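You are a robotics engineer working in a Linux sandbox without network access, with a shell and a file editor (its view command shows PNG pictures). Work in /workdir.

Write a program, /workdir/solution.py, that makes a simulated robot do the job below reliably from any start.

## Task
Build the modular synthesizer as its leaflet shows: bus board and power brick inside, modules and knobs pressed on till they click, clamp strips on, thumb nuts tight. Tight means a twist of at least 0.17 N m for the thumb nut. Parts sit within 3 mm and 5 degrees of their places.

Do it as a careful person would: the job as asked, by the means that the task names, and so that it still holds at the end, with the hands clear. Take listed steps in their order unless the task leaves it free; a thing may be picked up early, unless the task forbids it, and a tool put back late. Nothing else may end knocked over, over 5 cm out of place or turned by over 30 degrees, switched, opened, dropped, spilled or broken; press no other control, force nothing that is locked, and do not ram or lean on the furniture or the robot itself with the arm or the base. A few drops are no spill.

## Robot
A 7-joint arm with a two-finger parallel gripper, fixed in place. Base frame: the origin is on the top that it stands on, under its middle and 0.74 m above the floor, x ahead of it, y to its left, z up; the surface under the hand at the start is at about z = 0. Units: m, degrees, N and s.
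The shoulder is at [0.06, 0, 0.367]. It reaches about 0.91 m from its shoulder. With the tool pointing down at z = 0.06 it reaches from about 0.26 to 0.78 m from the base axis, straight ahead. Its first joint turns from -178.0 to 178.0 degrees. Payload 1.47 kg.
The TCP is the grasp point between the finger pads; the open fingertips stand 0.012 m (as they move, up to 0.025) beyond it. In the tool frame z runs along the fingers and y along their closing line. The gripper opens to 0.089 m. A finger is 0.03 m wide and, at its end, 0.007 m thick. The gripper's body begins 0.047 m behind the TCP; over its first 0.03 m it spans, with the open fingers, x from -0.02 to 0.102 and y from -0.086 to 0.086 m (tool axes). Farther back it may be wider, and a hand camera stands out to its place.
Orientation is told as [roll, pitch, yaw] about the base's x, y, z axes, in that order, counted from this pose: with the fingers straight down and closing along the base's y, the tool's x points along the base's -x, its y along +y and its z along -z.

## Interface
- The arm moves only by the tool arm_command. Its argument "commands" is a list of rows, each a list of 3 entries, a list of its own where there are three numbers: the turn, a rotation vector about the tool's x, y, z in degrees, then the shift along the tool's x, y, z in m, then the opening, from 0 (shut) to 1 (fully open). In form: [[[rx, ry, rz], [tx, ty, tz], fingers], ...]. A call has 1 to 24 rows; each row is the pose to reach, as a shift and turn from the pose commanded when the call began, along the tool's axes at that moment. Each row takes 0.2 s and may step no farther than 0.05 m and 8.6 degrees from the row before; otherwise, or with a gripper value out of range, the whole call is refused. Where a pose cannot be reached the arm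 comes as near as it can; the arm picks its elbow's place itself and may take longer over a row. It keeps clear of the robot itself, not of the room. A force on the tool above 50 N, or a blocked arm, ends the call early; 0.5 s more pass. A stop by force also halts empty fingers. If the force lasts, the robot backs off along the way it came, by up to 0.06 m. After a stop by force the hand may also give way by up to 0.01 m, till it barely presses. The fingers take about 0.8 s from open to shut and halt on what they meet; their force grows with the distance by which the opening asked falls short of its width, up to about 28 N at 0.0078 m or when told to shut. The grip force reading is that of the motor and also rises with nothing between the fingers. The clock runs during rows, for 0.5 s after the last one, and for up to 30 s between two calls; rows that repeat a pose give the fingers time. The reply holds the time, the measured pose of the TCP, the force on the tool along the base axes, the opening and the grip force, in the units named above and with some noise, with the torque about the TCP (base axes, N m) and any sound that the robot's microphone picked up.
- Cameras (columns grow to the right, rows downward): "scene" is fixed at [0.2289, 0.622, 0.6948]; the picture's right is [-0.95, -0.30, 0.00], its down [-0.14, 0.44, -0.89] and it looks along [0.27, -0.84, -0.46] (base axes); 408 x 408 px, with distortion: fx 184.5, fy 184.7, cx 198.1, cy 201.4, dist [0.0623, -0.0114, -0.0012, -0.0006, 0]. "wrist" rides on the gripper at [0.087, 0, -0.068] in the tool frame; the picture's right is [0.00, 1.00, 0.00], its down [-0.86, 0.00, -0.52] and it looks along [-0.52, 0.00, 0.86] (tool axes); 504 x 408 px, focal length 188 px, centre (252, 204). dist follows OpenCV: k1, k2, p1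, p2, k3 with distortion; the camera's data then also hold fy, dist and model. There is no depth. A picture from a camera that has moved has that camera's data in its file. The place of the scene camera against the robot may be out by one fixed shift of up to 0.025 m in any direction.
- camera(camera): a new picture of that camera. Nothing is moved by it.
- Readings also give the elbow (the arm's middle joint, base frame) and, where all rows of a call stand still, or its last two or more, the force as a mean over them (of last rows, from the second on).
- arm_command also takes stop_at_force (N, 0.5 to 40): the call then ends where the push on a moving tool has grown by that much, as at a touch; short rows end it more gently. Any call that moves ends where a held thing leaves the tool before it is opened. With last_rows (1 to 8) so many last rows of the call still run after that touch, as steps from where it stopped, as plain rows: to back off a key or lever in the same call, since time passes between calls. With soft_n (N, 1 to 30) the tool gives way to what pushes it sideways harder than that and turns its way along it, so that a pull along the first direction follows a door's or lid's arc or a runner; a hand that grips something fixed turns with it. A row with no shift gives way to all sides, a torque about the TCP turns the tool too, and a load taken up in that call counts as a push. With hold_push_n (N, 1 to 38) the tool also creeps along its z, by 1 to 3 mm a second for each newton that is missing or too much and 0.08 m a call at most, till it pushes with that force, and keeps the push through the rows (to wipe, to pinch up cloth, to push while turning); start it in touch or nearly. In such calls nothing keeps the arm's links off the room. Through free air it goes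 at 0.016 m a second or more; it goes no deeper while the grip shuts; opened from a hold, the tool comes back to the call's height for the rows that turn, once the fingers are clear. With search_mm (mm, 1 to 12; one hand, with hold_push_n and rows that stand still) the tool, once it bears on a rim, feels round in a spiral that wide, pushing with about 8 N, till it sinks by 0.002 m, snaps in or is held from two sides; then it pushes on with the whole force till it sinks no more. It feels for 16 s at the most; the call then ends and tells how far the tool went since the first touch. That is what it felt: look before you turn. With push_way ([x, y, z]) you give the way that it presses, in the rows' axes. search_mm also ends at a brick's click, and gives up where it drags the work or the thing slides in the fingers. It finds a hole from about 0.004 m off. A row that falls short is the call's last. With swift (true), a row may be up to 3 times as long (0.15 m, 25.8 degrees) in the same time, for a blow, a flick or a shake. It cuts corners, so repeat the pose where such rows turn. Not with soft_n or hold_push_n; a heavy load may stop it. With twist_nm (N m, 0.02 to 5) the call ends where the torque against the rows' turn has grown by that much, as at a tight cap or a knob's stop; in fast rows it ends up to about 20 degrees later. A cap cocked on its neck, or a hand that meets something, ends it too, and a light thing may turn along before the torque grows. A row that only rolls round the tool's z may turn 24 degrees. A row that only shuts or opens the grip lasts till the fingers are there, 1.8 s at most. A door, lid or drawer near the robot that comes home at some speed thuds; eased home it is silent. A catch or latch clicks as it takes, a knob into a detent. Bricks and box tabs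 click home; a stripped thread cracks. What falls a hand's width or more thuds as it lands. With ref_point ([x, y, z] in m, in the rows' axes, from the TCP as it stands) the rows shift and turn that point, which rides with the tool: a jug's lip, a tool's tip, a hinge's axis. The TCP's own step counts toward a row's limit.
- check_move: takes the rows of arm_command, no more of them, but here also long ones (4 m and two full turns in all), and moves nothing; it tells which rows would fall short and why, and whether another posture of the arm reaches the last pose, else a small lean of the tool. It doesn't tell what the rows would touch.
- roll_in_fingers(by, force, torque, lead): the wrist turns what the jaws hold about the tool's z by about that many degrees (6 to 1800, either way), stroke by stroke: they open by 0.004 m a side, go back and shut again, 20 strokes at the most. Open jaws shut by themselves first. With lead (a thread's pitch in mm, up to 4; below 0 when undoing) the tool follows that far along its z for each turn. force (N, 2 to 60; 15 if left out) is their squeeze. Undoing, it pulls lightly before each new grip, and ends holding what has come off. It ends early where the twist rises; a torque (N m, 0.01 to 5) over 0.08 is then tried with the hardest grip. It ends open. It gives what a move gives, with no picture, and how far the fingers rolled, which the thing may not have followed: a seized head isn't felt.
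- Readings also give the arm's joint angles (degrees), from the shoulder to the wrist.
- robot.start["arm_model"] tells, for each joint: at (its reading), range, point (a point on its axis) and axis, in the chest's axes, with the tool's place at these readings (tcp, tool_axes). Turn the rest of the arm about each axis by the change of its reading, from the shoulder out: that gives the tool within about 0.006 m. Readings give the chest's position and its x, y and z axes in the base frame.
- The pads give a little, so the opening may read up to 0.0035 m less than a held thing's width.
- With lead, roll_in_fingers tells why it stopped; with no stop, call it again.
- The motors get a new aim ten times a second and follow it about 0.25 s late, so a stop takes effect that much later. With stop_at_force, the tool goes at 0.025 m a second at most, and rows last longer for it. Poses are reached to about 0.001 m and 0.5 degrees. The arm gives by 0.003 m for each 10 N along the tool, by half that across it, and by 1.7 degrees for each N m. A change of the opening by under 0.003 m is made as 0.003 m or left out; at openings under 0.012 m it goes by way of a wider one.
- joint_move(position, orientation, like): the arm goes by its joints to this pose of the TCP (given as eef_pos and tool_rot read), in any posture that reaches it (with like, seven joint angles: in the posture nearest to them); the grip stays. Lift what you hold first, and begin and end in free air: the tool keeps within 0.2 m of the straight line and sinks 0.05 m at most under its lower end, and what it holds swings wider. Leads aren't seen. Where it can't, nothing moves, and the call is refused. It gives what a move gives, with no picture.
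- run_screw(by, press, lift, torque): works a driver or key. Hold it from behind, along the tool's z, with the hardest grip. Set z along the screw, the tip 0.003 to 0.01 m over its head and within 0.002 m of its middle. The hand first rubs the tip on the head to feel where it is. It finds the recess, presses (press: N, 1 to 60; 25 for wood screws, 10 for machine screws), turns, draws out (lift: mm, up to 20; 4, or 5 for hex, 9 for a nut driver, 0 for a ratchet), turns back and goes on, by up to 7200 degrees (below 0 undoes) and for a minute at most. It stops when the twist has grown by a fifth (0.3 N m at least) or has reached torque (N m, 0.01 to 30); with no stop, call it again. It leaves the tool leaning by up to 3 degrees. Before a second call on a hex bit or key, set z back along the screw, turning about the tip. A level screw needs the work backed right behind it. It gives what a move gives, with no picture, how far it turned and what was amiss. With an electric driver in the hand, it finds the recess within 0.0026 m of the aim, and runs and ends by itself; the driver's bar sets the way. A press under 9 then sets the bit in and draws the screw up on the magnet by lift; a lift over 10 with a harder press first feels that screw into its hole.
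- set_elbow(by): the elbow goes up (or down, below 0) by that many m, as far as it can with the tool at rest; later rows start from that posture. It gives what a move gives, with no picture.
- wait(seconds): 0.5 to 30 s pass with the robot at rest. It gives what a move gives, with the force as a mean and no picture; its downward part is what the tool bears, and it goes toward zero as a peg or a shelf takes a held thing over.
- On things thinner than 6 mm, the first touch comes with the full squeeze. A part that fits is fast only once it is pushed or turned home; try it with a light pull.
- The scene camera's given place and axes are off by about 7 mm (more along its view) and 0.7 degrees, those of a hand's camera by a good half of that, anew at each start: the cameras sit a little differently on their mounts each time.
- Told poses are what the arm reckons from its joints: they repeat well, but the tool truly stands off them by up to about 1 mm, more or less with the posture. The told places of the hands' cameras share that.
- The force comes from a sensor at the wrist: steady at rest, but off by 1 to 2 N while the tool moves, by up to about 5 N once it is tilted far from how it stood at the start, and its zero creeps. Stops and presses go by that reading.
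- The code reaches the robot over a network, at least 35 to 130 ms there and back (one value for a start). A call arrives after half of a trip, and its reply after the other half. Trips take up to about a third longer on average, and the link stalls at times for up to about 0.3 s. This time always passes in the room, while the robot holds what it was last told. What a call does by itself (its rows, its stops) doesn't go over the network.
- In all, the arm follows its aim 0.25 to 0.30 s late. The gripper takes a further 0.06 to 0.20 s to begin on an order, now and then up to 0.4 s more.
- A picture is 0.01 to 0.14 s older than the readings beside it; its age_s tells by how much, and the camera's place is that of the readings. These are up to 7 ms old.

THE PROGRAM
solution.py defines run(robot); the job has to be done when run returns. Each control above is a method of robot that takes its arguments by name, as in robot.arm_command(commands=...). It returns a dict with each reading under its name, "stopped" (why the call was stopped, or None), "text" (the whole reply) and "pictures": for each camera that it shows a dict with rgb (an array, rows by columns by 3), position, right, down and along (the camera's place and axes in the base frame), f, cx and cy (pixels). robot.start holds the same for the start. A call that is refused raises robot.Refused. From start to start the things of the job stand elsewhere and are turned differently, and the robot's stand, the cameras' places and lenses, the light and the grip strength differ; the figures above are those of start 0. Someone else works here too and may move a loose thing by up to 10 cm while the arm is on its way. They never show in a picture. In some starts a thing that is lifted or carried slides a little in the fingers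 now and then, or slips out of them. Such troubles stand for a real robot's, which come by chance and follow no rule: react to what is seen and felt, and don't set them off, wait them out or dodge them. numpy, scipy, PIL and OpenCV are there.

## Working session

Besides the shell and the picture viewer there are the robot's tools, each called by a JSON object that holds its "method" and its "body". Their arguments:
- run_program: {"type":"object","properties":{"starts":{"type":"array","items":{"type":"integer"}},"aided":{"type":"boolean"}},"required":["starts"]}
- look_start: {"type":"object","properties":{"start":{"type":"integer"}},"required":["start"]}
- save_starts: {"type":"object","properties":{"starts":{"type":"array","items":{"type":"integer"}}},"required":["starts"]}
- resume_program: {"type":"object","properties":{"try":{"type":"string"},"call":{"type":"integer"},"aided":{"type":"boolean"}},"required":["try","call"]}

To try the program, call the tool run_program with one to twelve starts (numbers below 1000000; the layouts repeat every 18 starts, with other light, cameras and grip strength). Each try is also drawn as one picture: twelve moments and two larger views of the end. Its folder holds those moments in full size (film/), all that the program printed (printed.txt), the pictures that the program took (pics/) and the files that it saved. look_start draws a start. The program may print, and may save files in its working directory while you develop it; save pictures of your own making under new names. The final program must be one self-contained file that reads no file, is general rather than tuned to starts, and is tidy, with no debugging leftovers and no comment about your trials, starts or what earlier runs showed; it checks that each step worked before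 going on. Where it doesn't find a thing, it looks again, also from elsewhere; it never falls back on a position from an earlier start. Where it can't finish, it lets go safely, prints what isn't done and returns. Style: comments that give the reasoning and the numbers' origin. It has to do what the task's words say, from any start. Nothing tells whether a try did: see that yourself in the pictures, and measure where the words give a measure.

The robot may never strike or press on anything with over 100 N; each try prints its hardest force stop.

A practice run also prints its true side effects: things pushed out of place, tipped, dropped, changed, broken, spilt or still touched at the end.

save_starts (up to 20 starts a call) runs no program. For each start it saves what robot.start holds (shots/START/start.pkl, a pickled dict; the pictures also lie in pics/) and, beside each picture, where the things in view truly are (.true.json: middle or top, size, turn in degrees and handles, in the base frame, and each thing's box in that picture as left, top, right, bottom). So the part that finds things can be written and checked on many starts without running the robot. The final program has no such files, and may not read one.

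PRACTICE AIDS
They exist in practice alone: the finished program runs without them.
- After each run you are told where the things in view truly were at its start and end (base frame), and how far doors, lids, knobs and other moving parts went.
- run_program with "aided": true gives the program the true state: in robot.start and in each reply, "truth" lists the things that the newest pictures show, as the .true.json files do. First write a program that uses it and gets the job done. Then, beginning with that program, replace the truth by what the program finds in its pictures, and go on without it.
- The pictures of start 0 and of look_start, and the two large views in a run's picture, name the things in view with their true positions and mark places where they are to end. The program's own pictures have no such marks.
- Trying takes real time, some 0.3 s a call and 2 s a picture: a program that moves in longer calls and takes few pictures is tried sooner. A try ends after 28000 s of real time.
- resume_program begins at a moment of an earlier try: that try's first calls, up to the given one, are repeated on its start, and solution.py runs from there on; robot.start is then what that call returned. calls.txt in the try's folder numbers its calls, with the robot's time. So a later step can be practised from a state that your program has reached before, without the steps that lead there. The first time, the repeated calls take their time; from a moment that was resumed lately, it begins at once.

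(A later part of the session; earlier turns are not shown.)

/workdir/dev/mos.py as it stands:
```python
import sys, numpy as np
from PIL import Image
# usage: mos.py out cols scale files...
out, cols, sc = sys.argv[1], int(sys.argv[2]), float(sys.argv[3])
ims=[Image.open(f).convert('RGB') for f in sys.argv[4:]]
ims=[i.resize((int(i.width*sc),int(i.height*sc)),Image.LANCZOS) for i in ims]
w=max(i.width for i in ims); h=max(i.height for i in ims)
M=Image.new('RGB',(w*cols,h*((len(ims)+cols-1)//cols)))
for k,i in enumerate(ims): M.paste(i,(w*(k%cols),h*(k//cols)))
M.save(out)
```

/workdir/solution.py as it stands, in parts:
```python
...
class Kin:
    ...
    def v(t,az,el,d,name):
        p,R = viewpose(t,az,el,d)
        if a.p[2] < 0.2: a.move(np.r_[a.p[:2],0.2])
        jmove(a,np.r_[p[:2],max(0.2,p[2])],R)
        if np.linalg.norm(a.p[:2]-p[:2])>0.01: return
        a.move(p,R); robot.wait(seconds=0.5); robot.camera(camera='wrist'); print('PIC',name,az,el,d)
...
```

{"method": "run_program", "body": {"starts": [7]}}

```text
start 7: the program ran to its end; ended at 167 s after 117 calls; force stops 0; side effects: none; picture: runs/004_start7/film.png
truly, at the start (base frame, m): synthesizer case middle [0.22, -0.35, 0.034], turned 90.0 degrees; bus board middle [0.464, -0.37, 0.025], turned 87.0 degrees; power brick middle [0.35, -0.571, 0.013], turned 90.0 degrees; clamp strip middle [0.409, -0.368, 0.022], turned 87.0 degrees; clamp strip middle [0.362, -0.366, 0.022], turned 87.0 degrees; red oscillator module middle [0.351, -0.647, 0.026], turned 90.0 degrees; blue filter module middle [0.209, -0.647, 0.026], turned 90.0 degrees; yellow envelope module middle [0.209, -0.571, 0.026], turned 90.0 degrees; white mixer module middle [0.351, -0.723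, 0.026], turned 90.0 degrees; green delay module middle [0.209, -0.723, 0.026], turned 90.0 degrees; thumb nut middle [0.195, -0.142, 0.011], turned 90.0 degrees; thumb nut middle [0.195, -0.092, 0.011], turned 90.0 degrees; thumb nut middle [0.195, -0.042, 0.011], turned 90.0 degrees; thumb nut middle [0.195, 0.008, 0.011], turned 90.0 degrees; encoder knob middle [0.305, -0.142, 0.013], turned 90.0 degrees; encoder knob middle [0.305, -0.092, 0.013], turned 90.0 degrees
truly, at the end (base frame, m): synthesizer case middle [0.22, -0.35, 0.034], turned 90.0 degrees; bus board middle [0.464, -0.37, 0.025], turned 87.0 degrees; power brick middle [0.35, -0.571, 0.013], turned 90.0 degrees; clamp strip middle [0.409, -0.368, 0.022], turned 87.0 degrees; clamp strip middle [0.362, -0.366, 0.022], turned 87.0 degrees; red oscillator module middle [0.351, -0.647, 0.026], turned 90.0 degrees; blue filter module middle [0.209, -0.647, 0.026], turned 90.0 degrees; yellow envelope module middle [0.209, -0.571, 0.026], turned 90.0 degrees; white mixer module middle [0.351, -0.723, 0.026], turned 90.0 degrees; green delay module middle [0.209, -0.723, 0.026], turned 90.0 degrees; thumb nut middle [0.195, -0.142, 0.011], turned 90.0 degrees; thumb nut middle [0.195, -0.092, 0.011], turned 90.0 degrees; thumb nut middle [0.195, -0.042, 0.011], turned 90.0 degrees; thumb nut middle [0.195, 0.008, 0.011], turned 90.0 degrees; encoder knob middle [0.305, -0.142, 0.013], turned 90.0 degrees; encoder knob middle [0.305, -0.092, 0.013], turned 90.0 degrees
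.    7.   -2.  137.   58.   32. -106.] 0.0
    88.3 [0.3612, -0.3698, 0.1993] [-57.6, 7.0, 0.3, 136.8, 57.8, 31.2, -106.6] None
PIC strips 180 90 0.18
jmove [ 0.209 -0.532  0.2  ] [-76.  16.  -2. 130. -57.   7.  68.] 0.0
    97.0 [0.2088, -0.532, 0.2002] [-74.9, 15.6, -3.6, 130.3, -55.9, 6.1, 66.2] None
PIC yellow 90 90 0.15
jmove [ 0.248 -0.61   0.2  ] [-63.  54.  -1.  58. -27.  83. 124.] 0.0
    104.0 [0.2485, -0.6107, 0.1995] [-60.6, 54.5, -4.6, 58.6, -24.1, 82.4, 122.9] None
PIC yellow 0 90 0.15
jmove [ 0.185 -0.6    0.2  ] [-85.  34.  -0.  93.  30.  55.  77.] 0.0
    110.4 [0.1854, -0.6006, 0.2004] [-83.7, 34.5, -2.2, 92.7, 31.0, 55.2, 76.0] None
PIC yellow 0 35 0.16
jmove [ 0.311 -0.61   0.2  ] [ -77.   40.    1.   86.   39.   52. -100.] 0.0
    118.4 [0.3112, -0.6105, 0.2004] [-76.8, 40.3, 1.1, 85.7, 38.7, 52.7, -99.9] None
PIC red 180 90 0.15
jmove [ 0.355 -0.61   0.2  ] [-60.  60.   0.  47. -12.  81. -57.] 0.0001
    124.1 [0.3557, -0.6104, 0.2001] [-60.1, 59.7, 0.2, 46.3, -12.2, 81.1, -57.6] None
PIC red 180 45 0.15
jmove [ 0.28  -0.636  0.2  ] [-68.  33.  -5. 105. -51.  11.  66.] 0.0
    131.2 [0.2802, -0.6364, 0.2004] [-66.0, 33.0, -7.1, 105.7, -48.0, 10.2, 64.4] None
PIC far 90 95 0.16
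jmove [ 0.231 -0.1    0.2  ] [ -65. -116.   13.  181.   40.   98.  -63.] 0.1263
    141.4 [0.2312, -0.0996, 0.1998] [8.1, -61.4, -41.1, 175.7, 135.5, -33.5, -171.6] None
move [ 0.23108295 -0.1         0.05666335] -> [ 0.2314 -0.1     0.1867] None
PIC knob 180 90 0.15
jmove [ 0.281 -0.1    0.2  ] [-19. -13.   1. 153.  -8.  64. -13.] 0.0
    148.4 [0.2811, -0.0998, 0.2004] [-20.1, -13.5, 1.8, 152.6, -7.4, 63.7, -13.7] None
PIC knob 180 35 0.12
jmove [ 0.206 -0.12   0.2  ] [-38. -55.  -1. 180.  -1.  56. -38.] 0.0
refused it found no way there; nothing moved
jmove [ 0.2  -0.12  0.2 ] [-22. -81.  -2. 181. -19.  66.  74.] 0.082
    155.8 [0.2002, -0.1198, 0.2003] [31.1, -116.0, -59.3, 181.1, -75.1, 123.0, 114.1] None
move [ 0.2        -0.11966276  0.08446433] -> [ 0.2012 -0.1196  0.1976] None
PIC nut 90 75 0.17
jmove [ 0.2 -0.5  0.3] [-75.  11.   0. 108.  -0.  61. -74.] 0.0
    162.4 [0.2006, -0.5004, 0.2999] [-73.6, 10.8, -0.7, 108.2, -0.1, 61.0, -73.9] None
jmove [-0.144 -0.62   0.2  ] [-106.   41.    1.   80.  -11.   57. -100.] 0.0001
    163.8 [-0.1453, -0.6199, 0.1999] [-105.3, 41.5, -0.6, 79.5, -9.3, 57.1, -100.6] None
PIC leaf 180 50 0.19
jmove [-0.144 -0.72   0.2  ] [-103.   82.   -6.    8.   -3.   87. -104.] 0.016
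refused it found no way there; nothing moved
```

```bash
cd /workdir; P=runs/004_start7/pics; F=($P/*wrist.png); echo ${F[@]##*/}; grep PIC runs/004_start7/printed.txt | cat -n; python3 dev/mos.py v/a.png 3 1 ${F[@]:8:9}; cat > dev/cal.py <<'EOF'
import sys, json, glob, numpy as np, cv2
from scipy.spatial.transform import Rotation as Rot
from scipy.optimize import least_squares
def load(f):
    j=json.load(open(f.replace('.png','.json'))); im=cv2.imread(f)[:,:,::-1]
    R=Rot.from_matrix(np.array([j['right'],j['down'],j['along']]).T).as_matrix()
    return dict(rgb=np.ascontiguousarray(im),R=R,p=np.array(j['position']),f=j['f'],c=np.array([j['cx'],j['cy']]),name=f)
if __name__=='__main__':
    V=[load(f) for f in sorted(glob.glob(sys.argv[1]+'/pics/*wrist.png'))]
    sift=cv2.SIFT_create(contrastThreshold=0.02, enable_precise_upscale=True)
    mask=np.zeros((408,504),np.uint8); mask[:235]=255; mask[:350,200:310]=255
    K=[sift.detectAndCompute(cv2.cvtColor(v['rgb'],cv2.COLOR_RGB2GRAY),mask) for v in V]
    M=[]
    bf=cv2.BFMatcher()
    for i in range(len(V)):
        for j in range(i):
            for m,n in bf.knnMatch(K[i][1],K[j][1],k=2):
                if m.distance<0.7*n.distance: M.append((i,j,*K[i][0][m.queryIdx].pt,*K[j][0][m.trainIdx].pt))
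    M=np.array(M); Rs=np.array([v['R'] for v in V]); ps=np.array([v['p'] for v in V])
    def res(x,M):
        dR=Rot.from_rotvec(x[:3]).as_matrix(); R=Rs@dR; p=ps+Rs@x[3:6]; f=187.6*(1+x[6]); c=np.array([252,204])+x[7:9]
        i=M[:,0].astype(int); j=M[:,1].astype(int)
        def ray(uv):
            n=(uv-c)/f; n=n*(1+x[9]*(n**2).sum(1))[:,None]; return np.c_[n,np.ones(len(M))]
        a=np.einsum('nij,nj->ni',R[i],ray(M[:,2:4])); b=np.einsum('nij,nj->ni',R[j],ray(M[:,4:6]))
        t=p[i]-p[j]; la=np.einsum('nji,nj->ni',R[i],np.cross(t,b)); lb=np.einsum('nji,nj->ni',R[j],np.cross(t,a))
        return f*(a*np.cross(t,b)).sum(1)/np.sqrt((la[:,:2]**2).sum(1)+(lb[:,:2]**2).sum(1)+1e-12)
    x=np.zeros(10); M=M[np.abs(res(x,M))<12]
    for free in ([0,1,2,3,4,5],list(range(10))):
        x=np.zeros(10); x[7:9]=-0.5
        def g(y,M):
            z=x.copy(); z[free]=y; return res(z,M)
        r=least_squares(g,x[free],args=(M,),loss='cauchy',f_scale=1.0,x_scale='jac')
        r=least_squares(g,r.x,args=(M,),loss='cauchy',f_scale=0.4,x_scale='jac'); x[free]=r.x
        e=res(x,M); print(len(M),(np.abs(e)<1).sum(),np.median(np.abs(e)),np.degrees(x[:3]).round(3),(x[3:6]*1000).round(2),x[6:].round(4))
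        if len(free)==6: np.save(sys.argv[1]+'/cal.npy',x)
EOF
python3 dev/cal.py runs/004_start7
```

```text
000_wrist.png 005_wrist.png 011_wrist.png 017_wrist.png 023_wrist.png 029_wrist.png 035_wrist.png 041_wrist.png 047_wrist.png 053_wrist.png 059_wrist.png 065_wrist.png 071_wrist.png 078_wrist.png 084_wrist.png 090_wrist.png 096_wrist.png 102_wrist.png 108_wrist.png 114_wrist.png 120_wrist.png 126_wrist.png 133_wrist.png 138_wrist.png
     1	PIC case 180 85 0.2
     2	PIC case 90 85 0.2
     3	PIC case 0 85 0.2
     4	PIC case 270 85 0.2
     5	PIC case 180 50 0.2
     6	PIC case 90 50 0.2
     7	PIC case 0 50 0.2
     8	PIC casein 180 90 0.17
     9	PIC casefront 180 30 0.2
    10	PIC bus 180 90 0.14
    11	PIC bus 180 35 0.12
    12	PIC bus 90 40 0.15
    13	PIC strips 180 90 0.18
    14	PIC yellow 90 90 0.15
    15	PIC yellow 0 90 0.15
    16	PIC yellow 0 35 0.16
    17	PIC red 180 90 0.15
    18	PIC red 180 45 0.15
    19	PIC far 90 95 0.16
    20	PIC knob 180 90 0.15
    21	PIC knob 180 35 0.12
    22	PIC nut 90 75 0.17
    23	PIC leaf 180 50 0.19
694 385 0.642037932094964 [ 0.132 -0.173 -0.01 ] [-4.06  0.71  4.54] [ 0.  -0.5 -0.5  0. ]
694 384 0.6432979041067892 [ 0.269 -0.149 -0.006] [-3.65  0.69  4.8 ] [-1.200e-03  2.900e-02 -9.828e-01 -9.000e-04]
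```

View /workdir/v/a.png

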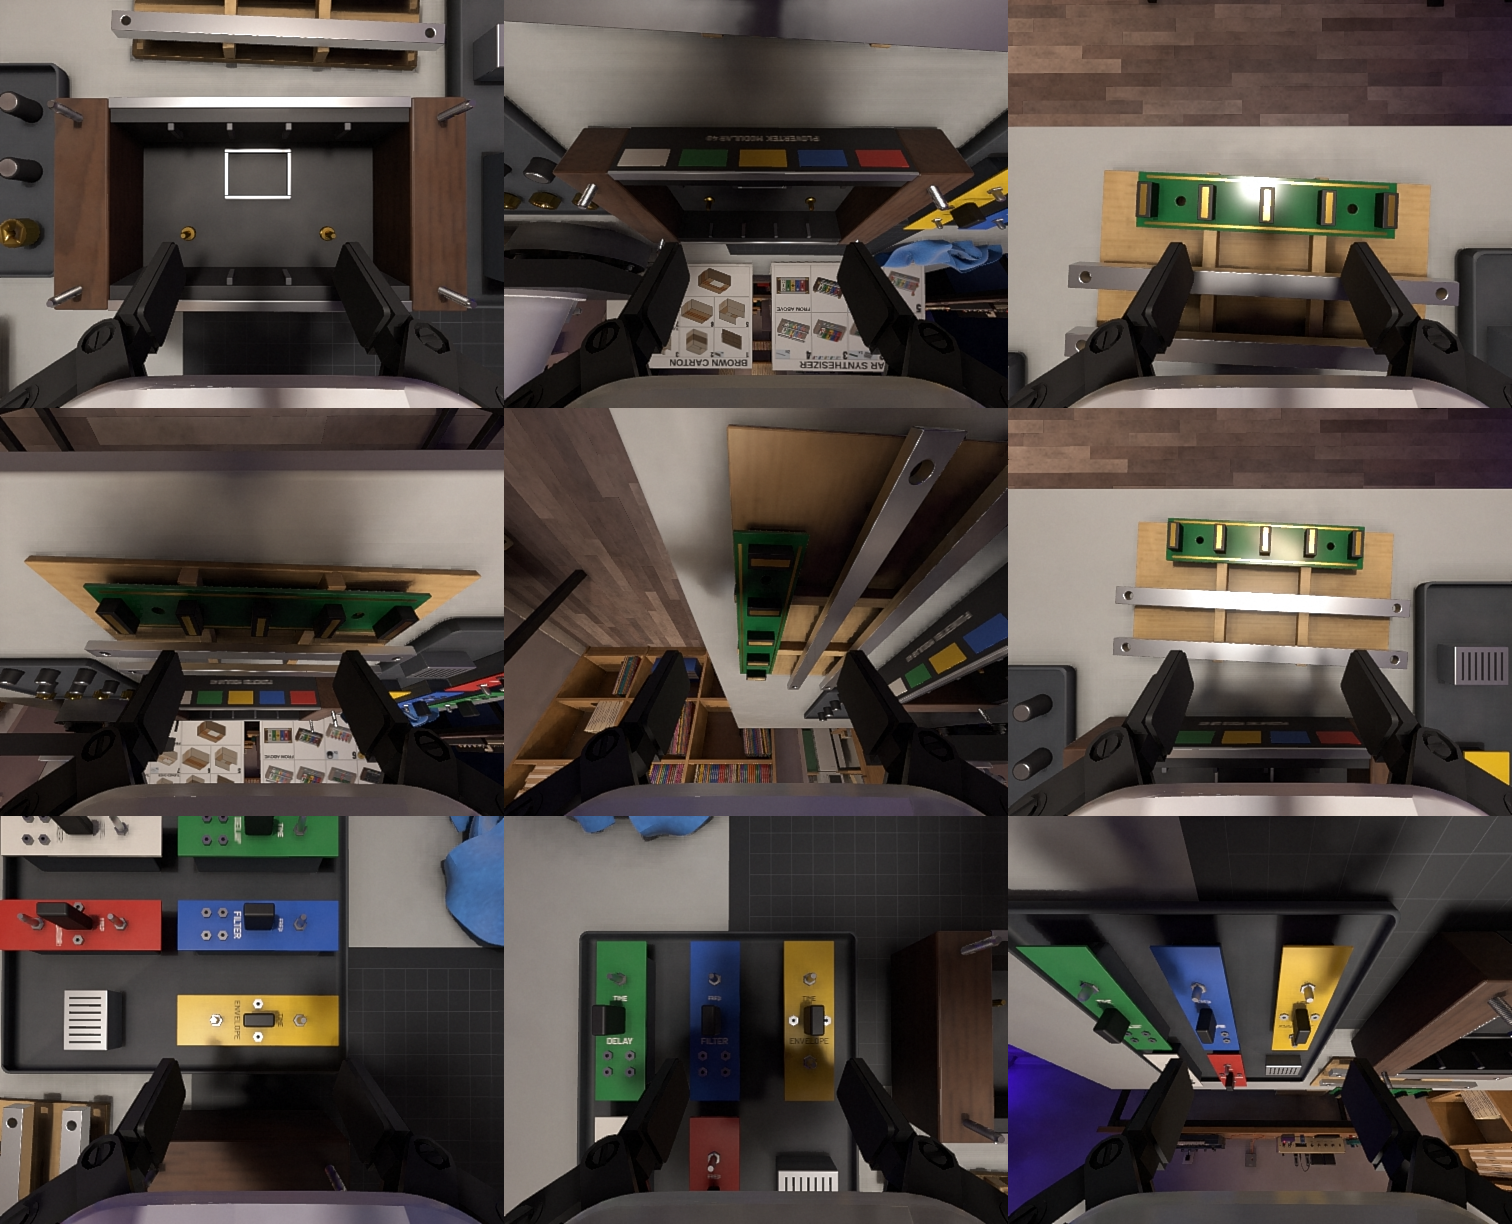

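```bash
cd /workdir; cat > dev/ortho.py <<'EOF'
import sys; sys.path.insert(0,'/workdir/dev')
from cal import *
from PIL import Image, ImageDraw
def views(run):
    x=np.load(run+'/cal.npy'); V=[load(f) for f in sorted(glob.glob(run+'/pics/*wrist.png'))]
    for v in V:
        v['p']=v['p']+v['R']@x[3:6]; v['R']=v['R']@Rot.from_rotvec(x[:3]).as_matrix(); v['c']=v['c']-0.5
    return V
def proj(v,P):
    q=(P-v['p'])@v['R']; return v['c']+v['f']*q[...,:2]/q[...,2:]
def plane(v,o,ex,ey,w,h,res=0.25,grid=10,gain=1.0):
    xs=np.arange(-w/2,w/2,res); ys=np.arange(h/2,-h/2,-res)
    P=np.array(o)+(xs[None,:,None]*np.array(ex)+ys[:,None,None]*np.array(ey))/1000
    uv=proj(v,P).astype(np.float32); im=cv2.remap(v['rgb'],uv[...,0],uv[...,1],cv2.INTER_CUBIC)
    im=(255*(im/255.)**(1/gain)).astype(np.uint8)
    if not grid: return im
    I=Image.fromarray(im); D=ImageDraw.Draw(I)
    for x in range(-int(w/2//grid)*grid,int(w/2)+1,grid):
        for y in range(-int(h/2//grid)*grid,int(h/2)+1,grid):
            u,vv=(x+w/2)/res,(h/2-y)/res; D.line([u-1,vv,u+1,vv],fill=(0,255,255)); D.line([u,vv-1,u,vv+1],fill=(0,255,255))
            if x==-int(w/2//grid)*grid and y%(2*grid)==0: D.text((0,vv-5),str(y),fill=(0,255,255))
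        if x%(2*grid)==0: D.text(((x+w/2)/res-6,0),str(x),fill=(0,255,255))
    return np.array(I)
def top(v,c,yaw,z,w,h,**k):
    a=np.radians(yaw); return plane(v,[c[0],c[1],z/1000],[np.cos(a),np.sin(a),0],[-np.sin(a),np.cos(a),0],w,h,**k)
def sweep(V,c,yaw,off,w,h,zs):
    a=np.radians(yaw); c=np.array(c)+np.array([[np.cos(a),-np.sin(a)],[np.sin(a),np.cos(a)]])@np.array(off)/1000
    out=[]
    for z in zs:
        I=[cv2.GaussianBlur(top(v,c,yaw,z,w,h,res=0.5,grid=0).astype(float),(0,0),1) for v in V]
        G=[np.sqrt(np.sqrt((cv2.Sobel(i,-1,1,0)**2+cv2.Sobel(i,-1,0,1)**2).sum(2))).ravel() for i in I]
        out.append((np.corrcoef(G).sum()-len(V))/(len(V)**2-len(V)))
    k=np.argmax(out); return zs[k],round(out[k],2)
def save(ims,name='/workdir/v/a.png',cols=1):
    w=max(i.shape[1] for i in ims); h=max(i.shape[0] for i in ims)
    M=Image.new('RGB',(w*cols,h*((len(ims)+cols-1)//cols)))
    for k,i in enumerate(ims): M.paste(Image.fromarray(i),(w*(k%cols),h*(k//cols)))
    M.save(name)
EOF
python3 -c "
import sys; sys.path.insert(0,'dev')
from ortho import *
V=views('runs/004_start7'); C=[0.22,-0.35]; zs=np.arange(-5,70,0.25)
S=lambda i:[V[k] for k in i]
print('cheek',sweep(S([1,2,3,4,8]),C,90,[104,68],24,20,zs), sweep(S([1,2,3,4,8]),C,90,[-104,68],24,20,zs))
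print('fence',sweep(S([1,2,3,4,8]),C,90,[0,26],70,50,zs))
print('pin',sweep(S([1,2,4,8]),C,90,[61,-26],16,16,zs))
print('mat',sweep(S([3,7,2,4]),C,90,[60,-120],40,40,zs))
print('bus',sweep(S([10,11,12,13]),[.464,-.37],87,[61,0],14,44,zs),'hdr',sweep(S([10,11,12,13]),[.464,-.37],87,[-40.6,0],7,24,zs))
print('strip',sweep(S([10,12,13]),[.409,-.368],87,[-125,0],22,22,zs))
print('panel',sweep(S([14,15,16,19]),[.209,-.647],90,[0,-40],44,54,zs),'tab',sweep(S([14,15,16,19]),[.209,-.647],90,[0,0],12,22,zs))
print('brick',sweep(S([14,17,18]),[.35,-.571],90,[0,0],50,36,zs))
save([top(V[8],C,90,48,300,160,res=0.25,gain=1.5),top(V[8],C,90,9,300,110,res=0.25,gain=1.5)])
"
```

```text
cheek (np.float64(48.25), np.float64(0.44)) (np.float64(49.25), np.float64(0.43))
fence (np.float64(54.75), np.float64(0.32))
pin (np.float64(64.5), np.float64(0.6))
mat (np.float64(0.25), np.float64(0.48))
bus (np.float64(21.0), np.float64(0.47)) hdr (np.float64(30.75), np.float64(0.87))
strip (np.float64(67.25), np.float64(nan))
panel (np.float64(25.75), np.float64(0.61)) tab (np.float64(46.75), np.float64(0.59))
brick (np.float64(22.0), np.float64(0.81))
numpy/lib/_function_base_impl.py:3065: RuntimeWarning: invalid value encountered in divide
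  c /= stddev[:, None]
numpy/lib/_function_base_impl.py:3066: RuntimeWarning: invalid value encountered in divide
  c /= stddev[None, :]
```

View /workdir/v/a.png

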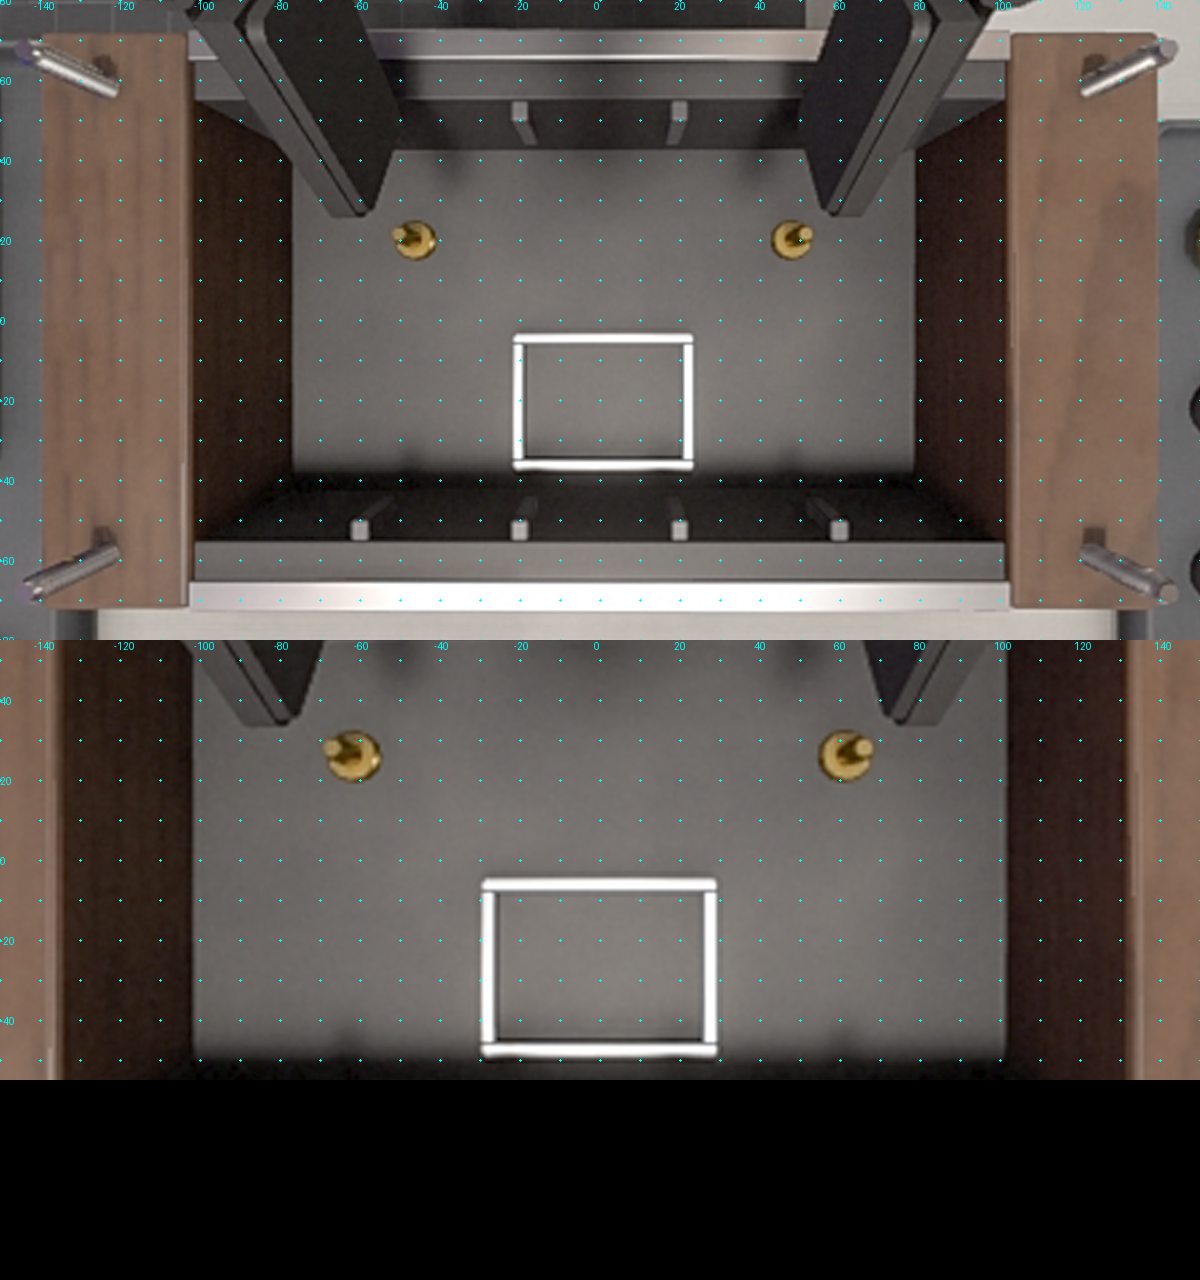

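```bash
cd /workdir; python3 dev/cal.py runs/002_start16 | head -1;  python3 dev/cal.py runs/003_start16 | head -1; python3 -c "
import sys; sys.path.insert(0,'dev')
from ortho import *
V=views('runs/004_start7'); W=views('runs/002_start16')
a=np.vstack([top(V[10],[.464,-.37],87,21,280,50,res=0.2,gain=1.3),top(V[13],[.409,-.368],87,26,280,30,res=0.2,gain=1.3)])
b=np.hstack([top(V[15],[.209,-.571],90,26,56,140,res=0.2,gain=1.3),top(V[15],[.209,-.647],90,26,56,140,res=0.2,gain=1.3),top(V[17],[.351,-.647],90,26,56,140,res=0.2,gain=1.3),top(V[19],[.351,-.723],90,26,56,140,res=0.2,gain=1.3),top(V[19],[.209,-.723],90,26,56,140,res=0.2,gain=1.3)])
c=np.hstack([top(W[3],[.274,.002],135,18,40,40,res=1/7,gain=1.5),top(W[3],[.313,.041],135,21,40,40,res=1/7,gain=1.5),top(V[22],[.195,-.142],90,18,40,40,res=1/7,gain=1.5),
 plane(V[21],[.305,-.092,.02],[0,1,0],[0,0,1],40,40,res=1/7,gain=1.8),plane(V[21],[.195,-.092,.02],[0,1,0],[0,0,1],40,40,res=1/7,gain=1.8),plane(V[16],[.174,-.571,.03],[0,1,0],[0,0,1],40,40,res=1/7,gain=1.3),plane(V[9],[.2785,-.227,.06],[0,1,0],[0,0,1],40,40,res=1/7,gain=1.3)])
Image.fromarray(np.vstack([a[:,:1400],b[:,:1400],c[:,:1400]])).save('v/a.png')
"
```

```text
479 428 8.576054636454852e-07 [-0.406  0.085 -0.193] [ 0.04 -0.01 -0.01] [ 0.  -0.5 -0.5  0. ]
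352 324 0.12804450056730304 [-0.346 -0.003 -0.412] [-0.54  0.01  8.19] [ 0.  -0.5 -0.5  0. ]
```

View /workdir/v/a.png

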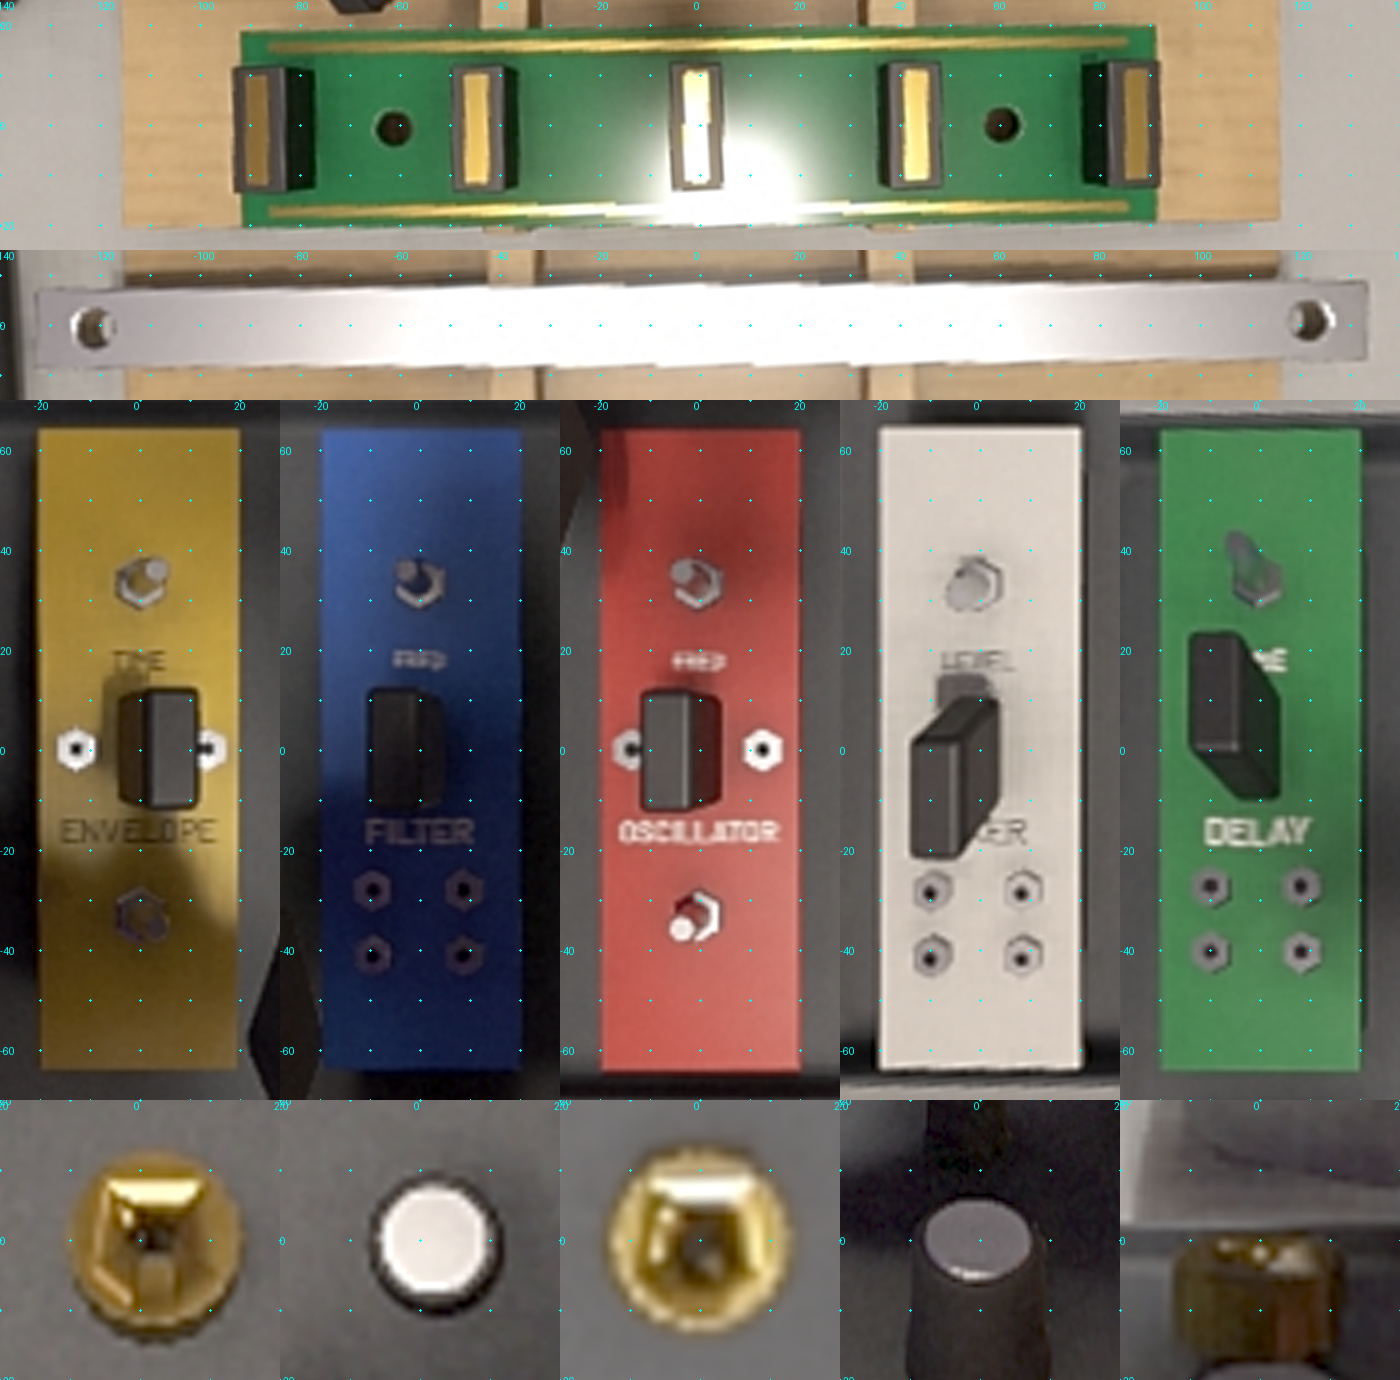

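```bash
cd /workdir; mkdir -p dev/src; cat > dev/src/10_head.py <<'EOF'
"""Builds the modular synthesizer in the order of its leaflet."""
import cv2
import numpy as np
from scipy.spatial.transform import Rotation

MM = 1e-3
UP = np.array([0.0, 0.0, 1.0])


class Trouble(Exception):
    """A step did not work out; the caller may look again and repeat it."""


# ----------------------------------------------------------------------------------------------
# Poses: 4 x 4 matrices with lengths in mm. Angles are in degrees.
# ----------------------------------------------------------------------------------------------

def pose(axes=np.eye(3), place=(0, 0, 0)):
    T = np.eye(4)
    T[:3, :3], T[:3, 3] = axes, place
    return T


def shift(x=0.0, y=0.0, z=0.0):
    return pose(place=(x, y, z))


def turn(x=0.0, y=0.0, z=0.0):
    return pose(Rotation.from_rotvec([x, y, z], degrees=True).as_matrix())


def inv(T):
    return pose(T[:3, :3].T, -T[:3, :3].T @ T[:3, 3])


def apply(T, points):
    return np.asarray(points, float) @ T[:3, :3].T + T[:3, 3]


def turn_of(T):
    return Rotation.from_matrix(T[:3, :3]).as_rotvec(degrees=True)


def yaw_of(T):
    return np.degrees(np.arctan2(T[1, 0], T[0, 0]))


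def tilt_of(T):
    return np.degrees(np.arccos(np.clip(T[2, 2], -1, 1)))


def wrap(angle):
    return (angle + 180) % 360 - 180


def norm(v):
    return np.linalg.norm(v, axis=-1)


def unit(v):
    return v / np.maximum(norm(v), 1e-9)[..., None]


def gap(A, B):
    """Distance and angle between two poses."""
    return norm(A[:3, 3] - B[:3, 3]), norm(turn_of(inv(A) @ B))


def at_height(T, z):
    return shift(z=z - T[2, 3]) @ T

EOF
cat > dev/src/20_arm.py <<'EOF'

# ----------------------------------------------------------------------------------------------
# The arm
# ----------------------------------------------------------------------------------------------

DOWN = turn(y=180)          # the tool's axes at roll = pitch = yaw = 0
FULL_OPENING = 89.0


def tip_reach(width):
    """How far the fingertips stand beyond the TCP: they swing on 55 mm links, from 12 mm
    when open to 25 mm when nearly shut."""
    return np.sqrt(55.0 ** 2 - (width / 2 - 9.0) ** 2) - 30.0


class Kinematics:
    """The chain of joints told in robot.start, to judge reach and to pick postures."""

    def __init__(self, start):
        model = start["arm_model"]
        chest = pose(np.array(start["chest axes"]).T, np.array(start["chest position"]) / MM)
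        self.zero = np.radians(model["at"])
        self.limits = np.radians(model["range"])
        self.points = apply(chest, np.array(model["point"]) / MM)
        self.axes = unit(np.array(model["axis"]) @ chest[:3, :3].T)
        axes = Rotation.from_matrix(np.array(model["tool_axes"]).T).as_matrix()
        self.tool = chest @ pose(axes, np.array(model["tcp"]) / MM)

    def polar(self, T):
        """Distance and bearing of a pose from the first joint's axis."""
        x, y = T[:2, 3] - self.points[0, :2]
        return np.hypot(x, y), np.degrees(np.arctan2(y, x))

    def forward(self, q):
        T, points, axes = np.eye(4), [], []
        turns = Rotation.from_rotvec(self.axes * (q - self.zero)[:, None]).as_matrix()
        for R, point, axis in zip(turns, self.points, self.axes):
            points.append(apply(T, point))
            axes.append(T[:3, :3] @ axis)
            T = T @ pose(R, point - R @ point)
        return T @ self.tool, np.array(points), np.array(axes)

    def posture(self, T):
        """Joint angles for T with the elbow up, or None where a joint would be near its end."""
        low, high = self.limits[:, 0] + np.radians(6), self.limits[:, 1] - np.radians(6)
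        low[3] = np.radians(14)     # straighter than this the elbow gains under 5 mm and locks up
        bearing = self.polar(T)[1]
        q = np.radians([bearing, 15, 0, 110, 0, 55, wrap(bearing - yaw_of(T))])
        mobility = np.array([1, 1, 0.3, 1, 1, 1, 1])    # joint 3 would swing the elbow sideways
        lever = 300.0                                    # mm per radian, to weigh turns with shifts
        for _ in range(60):
            tool, points, axes = self.forward(q)
            error = np.r_[T[:3, 3] - tool[:3, 3], lever * np.radians(turn_of(T @ inv(tool)))]
            if norm(error) < 0.3:
                return np.degrees(q)
            J = np.r_[np.cross(axes, tool[:3, 3] - points).T, lever * axes.T] * mobility
            step = mobility * (J.T @ np.linalg.solve(J @ J.T + 25 * np.eye(6), error))
            q = np.clip(q + step * min(1, 0.3 / np.abs(step).max()), low, high)
        return None


class Arm:
    """Moves the tool to poses in the base frame and keeps the newest readings."""

    def __init__(self, robot):
        self.robot = robot
        self.kin = Kinematics(robot.start)
        self.opening = FULL_OPENING
        self.heard = ""
        self._read(robot.start)

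    def _read(self, reply):
        axes = Rotation.from_euler("xyz", reply["tool_rot"], degrees=True).as_matrix()
        self.tool = pose(axes, np.array(reply["eef_pos"]) / MM) @ DOWN
        self.width = reply["width"] / MM
        self.force = np.array(reply["ft_force"])
        self.joints = np.array(reply["joint angles"])
        self.reply = reply
        return reply

    def _send(self, poses, **options):
        rows = []
        for T in poses:
            step = inv(self.tool) @ T
            rows.append([turn_of(step).tolist(), (step[:3, 3] * MM).tolist(),
                         float(self.opening / FULL_OPENING)])
        return self._read(self.robot.arm_command(commands=rows, **options))

    def line(self, goal, step=30.0, **options):
        distance, angle = gap(self.tool, goal)
        count = min(24, int(max(distance / step, angle / 8.0)) + 1)
        way = inv(self.tool) @ goal
        poses = [self.tool @ shift(*way[:3, 3] * s) @ turn(*turn_of(way) * s)
                 for s in np.arange(1, count + 1) / count]
        return self._send(poses, **options)

    def grip(self, opening):
        self.opening = opening
        return self._send([self.tool] * 2)

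    def swing(self, goal):
        q = self.kin.posture(goal)
        angles = Rotation.from_matrix((goal @ DOWN)[:3, :3]).as_euler("xyz", degrees=True)
        return self._read(self.robot.joint_move(position=(goal[:3, 3] * MM).tolist(),
                                                orientation=angles.tolist(), like=q.tolist()))
EOF
cat > dev/exp.py <<'EOF'
np.set_printoptions(precision=2, suppress=True, linewidth=200)
STD=('time_s','eef_pos','tool_rot','ft_force','moment','width','finger_force','joint angles','elbow','joints allow','chest')
def say(tag,a,ref=None):
    r=a.reply; ex=[l for l in r['text'].split('\n') if not l.startswith(STD)]
    T=a.tool if ref is None else inv(ref)@a.tool
    print(tag,r['time_s'],T[:3,3].round(1),'tip',round(a.tool[2,3]-tip_reach(a.width),1),r['tool_rot'],'F',r['ft_force'],'M',r['moment'],'w',round(a.width,1),r['finger_force'],' | '.join(ex))
def hand(part,heading,tipz,width): # heading: camera side, in the part's frame
    return part@shift(z=tipz+tip_reach(width))@turn(z=heading+180)@DOWN
def over(a,T,z=170):
    if a.tool[2,3]<z-5: a.line(at_height(a.tool,z))
    a.swing(at_height(T,z))
def fine(a,T,tag=None):
    a.line(T)
    for k in range(3):
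        if tag: print('  fine',tag,a.tool[:3,3]-T[:3,3],turn_of(inv(T)@a.tool))
        d,an=gap(a.tool,T)
        if d<0.25 and an<0.15: break
        a.line(T)
def pick(a,T,op,tag):
    a.opening=op; a.line(at_height(a.tool,170)); over(a,T); fine(a,shift(z=30)@T,tag); a.robot.camera(camera='wrist')
    a.line(T,stop_at_force=5); say(tag+' down',a); a.grip(0); say(tag+' shut',a)
    a.line(at_height(T,170)); say(tag+' up',a); a.robot.camera(camera='wrist')
EOF
cat dev/src/10_head.py dev/src/20_arm.py dev/exp.py > solution.py; cat >> solution.py <<'EOF'
def run(robot):
    a=Arm(robot); C=shift(220,-350)@turn(z=90); cam=lambda: robot.camera(camera='wrist')
    T=hand(shift(430,-120),0,0,20); over(a,T,250)
    for w in (89,60,40,20,0):
        a.opening=w; a.line(at_height(T,tip_reach(w)+6)); a.line(at_height(T,tip_reach(w)-5),step=0.5,stop_at_force=3); say(f'tip {w}',a)
    # bus board
    pick(a,hand(shift(464,-370,18)@turn(z=87.4),-90,4.5,10),30,'bus')
    T=hand(C@shift(0,26,10),-90,4.5,10); over(a,T); fine(a,shift(z=50)@T); cam(); fine(a,shift(z=20)@T); cam()
    a.line(shift(z=-5)@T,step=2,stop_at_force=4); say('bus set',a,C); a.grip(30); say('open',a,C); a.line(at_height(T,120)); cam()
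    # brick
    pick(a,hand(shift(350,-571,4)@turn(z=90),-90,6,50),70,'brick')
    T=hand(C@shift(0,-26,6),-90,6,50); over(a,T); fine(a,shift(z=20)@T); cam()
    a.line(shift(z=-5)@T,step=2,stop_at_force=4); say('brick set',a,C); a.grip(62); say('open',a,C); a.line(at_height(T,120)); cam()
    for nm,P,x in (('yellow',shift(209,-571,4),0),('blue',shift(209,-647,4),-40.64)):
        pick(a,hand(P@turn(z=90),-90,28,9),30,nm)
        T=hand(C@shift(x,0,26),-90,28,9); over(a,T); fine(a,shift(z=30)@T); cam()
        a.line(shift(z=-5)@T,step=2,stop_at_force=4); say('mod set',a,C); cam()
        if nm=='yellow':
            for f in (8,14,20,26,32,38):
                a._send([a.tool]*6,hold_push_n=f); say(f'push {f}',a,C)
                if 'click' in a.reply['text']: break
        else:
            a.line(shift(z=-15)@a.tool,step=1,stop_at_force=35); say('push',a,C)
        print(a.reply.keys())
        a._send([a.tool]*6,hold_push_n=2); say('relax',a,C)
        a.grip(24); say('open',a,C); a.line(at_height(T,120)); cam()
    # knob
    pick(a,hand(shift(305,-142,4)@turn(z=90),-90,5,18),36,'knob')
    T=hand(C@shift(0,33,51),-90,5,18); over(a,T); fine(a,shift(z=22)@T); cam()
    a.line(shift(z=-5)@T,step=2,stop_at_force=4); say('knob set',a,C); cam()
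    for f in (8,14,20,26,32):
        a._send([a.tool]*6,hold_push_n=f); say(f'push {f}',a,C)
        if 'click' in a.reply['text']: break
    a._send([a.tool]*6,hold_push_n=2); say('relax',a,C)
    a.grip(28); say('open',a,C); a.line(at_height(T,120)); cam()
    # strip
    pick(a,hand(shift(409,-368,18)@turn(z=87.4),-90,1.5,16),36,'strip')
    T=hand(C@shift(0,-58.5,48),-90,1.5,16); over(a,T); fine(a,shift(z=26)@T); cam()
EOF
python3 - <<'EOF'
import re
s=open('/workdir/solution.py').read()
s=s.replace("""pick(a,hand(shift(409,-368,18)@turn(z=87.4),-90,1.5,16),36,'strip')
    T=hand(C@shift(0,-58.5,48),-90,1.5,16); over(a,T); fine(a,shift(z=26)@T); cam()
""","""pick(a,hand(shift(409,-367.6,18)@turn(z=87.4),180,1.5,16),36,'strip')
    T=hand(C@shift(0,-58.5,48),180,1.5,16); over(a,T); fine(a,shift(z=26)@T); cam()
    a.line(shift(z=-5)@T,step=2,stop_at_force=4); say('strip set',a,C); cam()
    a.grip(26); say('open',a,C); a.line(at_height(T,150)); cam()
    pick(a,hand(shift(195,-142,4)@turn(z=90),-110,3,24),40,'nut')
    T=hand(C@shift(123,-58.5,56),-110,3,24); over(a,T); fine(a,shift(z=18)@T); cam()
    a.line(shift(z=-5)@T,step=2,stop_at_force=4); say('nut set',a,C); cam()
    for k in range(2):
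        a._read(robot.roll_in_fingers(by=1080,torque=0.22,lead=1.0)); say('roll',a,C); print(a.reply.keys()); cam()
        if a.reply['stopped']: break
    a.opening=40; a.line(at_height(a.tool,150)); cam()
""")
s=s.replace("like=q.tolist()","**({} if q is None else dict(like=q.tolist()))")
open('/workdir/solution.py','w').write(s)
EOF
```

```text
(no output)
```

{"method": "run_program", "body": {"starts": [7], "aided": true}}

```text
start 7: the program ran to its end; ended at 362 s after 183 calls; force stops 0; side effects: none; picture: runs/005_start7/film.png
truly, at the start (base frame, m): synthesizer case middle [0.22, -0.35, 0.034], turned 90.0 degrees; bus board middle [0.464, -0.37, 0.025], turned 87.0 degrees; power brick middle [0.35, -0.571, 0.013], turned 90.0 degrees; clamp strip middle [0.409, -0.368, 0.022], turned 87.0 degrees; clamp strip middle [0.362, -0.366, 0.022], turned 87.0 degrees; red oscillator module middle [0.351, -0.647, 0.026], turned 90.0 degrees; blue filter module middle [0.209, -0.647, 0.026], turned 90.0 degrees; yellow envelope module middle [0.209, -0.571, 0.026], turned 90.0 degrees; white mixer module middle [0.351, -0.723, 0.026], turned 90.0 degrees; green delay module middle [0.209, -0.723, 0.026], turned 90.0 degrees; thumb nut middle [0.195, -0.142, 0.011], turned 90.0 degrees; thumb nut middle [0.195, -0.092, 0.011], turned 90.0 degrees; thumb nut middle [0.195, -0.042, 0.011], turned 90.0 degrees; thumb nut middle [0.195, 0.008, 0.011], turned 90.0 degrees; encoder knob middle [0.305, -0.142, 0.013], turned 90.0 degrees; encoder knob middle [0.305, -0.092, 0.013], turned 90.0 degrees
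truly, at the end (base frame, m): synthesizer case middle [0.217, -0.349, 0.034], turned 91.0 degrees; bus board middle [0.192, -0.35, 0.019], turned 91.0 degrees; power brick middle [0.243, -0.348, 0.017], turned 91.0 degrees; clamp strip middle [0.276, -0.347, 0.054], turned 91.0 degrees; clamp strip middle [0.362, -0.366, 0.022], turned 87.0 degrees; red oscillator module middle [0.351, -0.647, 0.026], turned 90.0 degrees; blue filter module middle [0.218, -0.39, 0.05], turned 91.0 degrees; yellow envelope module middle [0.217, -0.349, 0.05], turned 91.0 degrees; white mixer module middle [0.351, -0.723, 0.026], turned 90.0 degrees; green delay module middle [0.209, -0.723, 0.026], turned 90.0 degrees; thumb nut middle [0.273, -0.226, 0.065], turned 84.0 degrees; thumb nut middle [0.198, -0.086, 0.011], turned 90.0 degrees; thumb nut middle [0.198, -0.036, 0.011], turned 90.0 degrees; thumb nut middle [0.197, 0.014, 0.011], turned 90.0 degrees; encoder knob middle [0.184, -0.349, 0.061], turned 89.0 degrees; encoder knob middle [0.308, -0.085, 0.013], turned 90.0 degrees
7.6] F [-0.1, 0.0, 0.0] M [0.01, 0.0, 0.0] w 35.6 0.1 
strip shut 196.2 [ 408.4 -367.8   44.2] tip 19.2 [0.4, 0.2, 87.6] F [0.2, -0.3, 0.2] M [-0.02, 0.01, 0.0] w 15.9 27.8 mean force: [-0.04, -0.12, 0.27]
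strip up 197.8 [ 408.6 -367.2  170.3] tip 145.3 [0.0, -0.1, 87.6] F [0.1, 0.1, -1.0] M [-0.02, 0.02, -0.01] w 15.9 27.5 
strip set 207.0 [ -0.8 -58.4  75.8] tip 50.8 [0.0, 0.1, 89.8] F [0.0, 0.1, 0.5] M [-0.15, 0.04, 0.02] w 15.9 27.8 stopped in row 15: the force on the tool changed by as much as was asked; the commanded pose now lies on the row's line, as far along as the tool got
open 208.5 [  0.7 -59.7  76. ] tip 51.1 [-0.2, 0.1, 90.3] F [2.6, 0.3, -0.5] M [0.03, -0.03, -0.01] w 26.0 0.1 mean force: [1.96, 0.16, -0.16]
  fine nut [-1.1  -1.3  -0.02] [0.3 0.  0.1]
  fine nut [ 0.6   0.9  -0.02] [ 0.3 -0.  -0. ]
  fine nut [ 0.5  -0.3   0.08] [-0.4  0.  -0. ]
nut down 219.4 [ 195.5 -143.    36. ] tip 12.2 [-0.1, 0.2, 160.0] F [0.0, 0.7, 1.4] M [-0.01, 0.02, 0.0] w 40.4 0.0 stopped in row 2: the force on the tool changed by as much as was asked; the commanded pose now lies on the row's line, as far along as the tool got
nut shut 220.8 [ 195.  -143.5   36.9] tip 12.0 [0.0, 0.1, 160.0] F [-0.2, -1.3, 2.8] M [-0.04, 0.06, 0.01] w 23.6 28.0 mean force: [-0.22, -0.72, 2.75]
nut up 222.4 [ 194.4 -140.4  168.8] tip 143.9 [-0.1, 0.2, 160.0] F [0.1, 0.3, -0.4] M [-0.04, 0.01, -0.01] w 23.6 28.0 
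nut set 229.9 [122.2 -58.2  96.2] tip 71.3 [0.1, 0.5, 159.8] F [-2.3, -1.2, 1.1] M [-0.11, 0.06, -0.01] w 23.6 28.0 stopped in row 5: the force on the tool changed by as much as was asked; the commanded pose now lies on the row's line, as far along as the tool got
roll 290.9 [122.6 -57.7  93.7] tip 69.4 [-1.0, -0.2, -20.1] F [-0.1, 0.3, 0.0] M [-0.05, 0.0, 0.0] w 36.0 0.1 mean force: [-0.17, 0.31, 0.05] | fingers rolled: 1080.0 | strokes: 7
dict_keys(['stopped', 'text', 'time_s', 'eef_pos', 'tool_rot', 'ft_force', 'mean force', 'moment', 'width', 'finger_force', 'joint angles', 'elbow', 'chest position', 'chest axes', 'fingers rolled', 'strokes', 'truth', 'pictures'])
roll 360.7 [123.7 -52.8  91.6] tip 67.3 [-0.7, -0.1, -21.3] F [-0.1, 0.1, 0.0] M [-0.02, 0.0, 0.0] w 35.6 0.1 mean force: [-0.35, 0.6, 0.34] | fingers rolled: 1080.0 | strokes: 7
dict_keys(['stopped', 'text', 'time_s', 'eef_pos', 'tool_rot', 'ft_force', 'mean force', 'moment', 'width', 'finger_force', 'joint angles', 'elbow', 'chest position', 'chest axes', 'fingers rolled', 'strokes', 'truth', 'pictures'])
```

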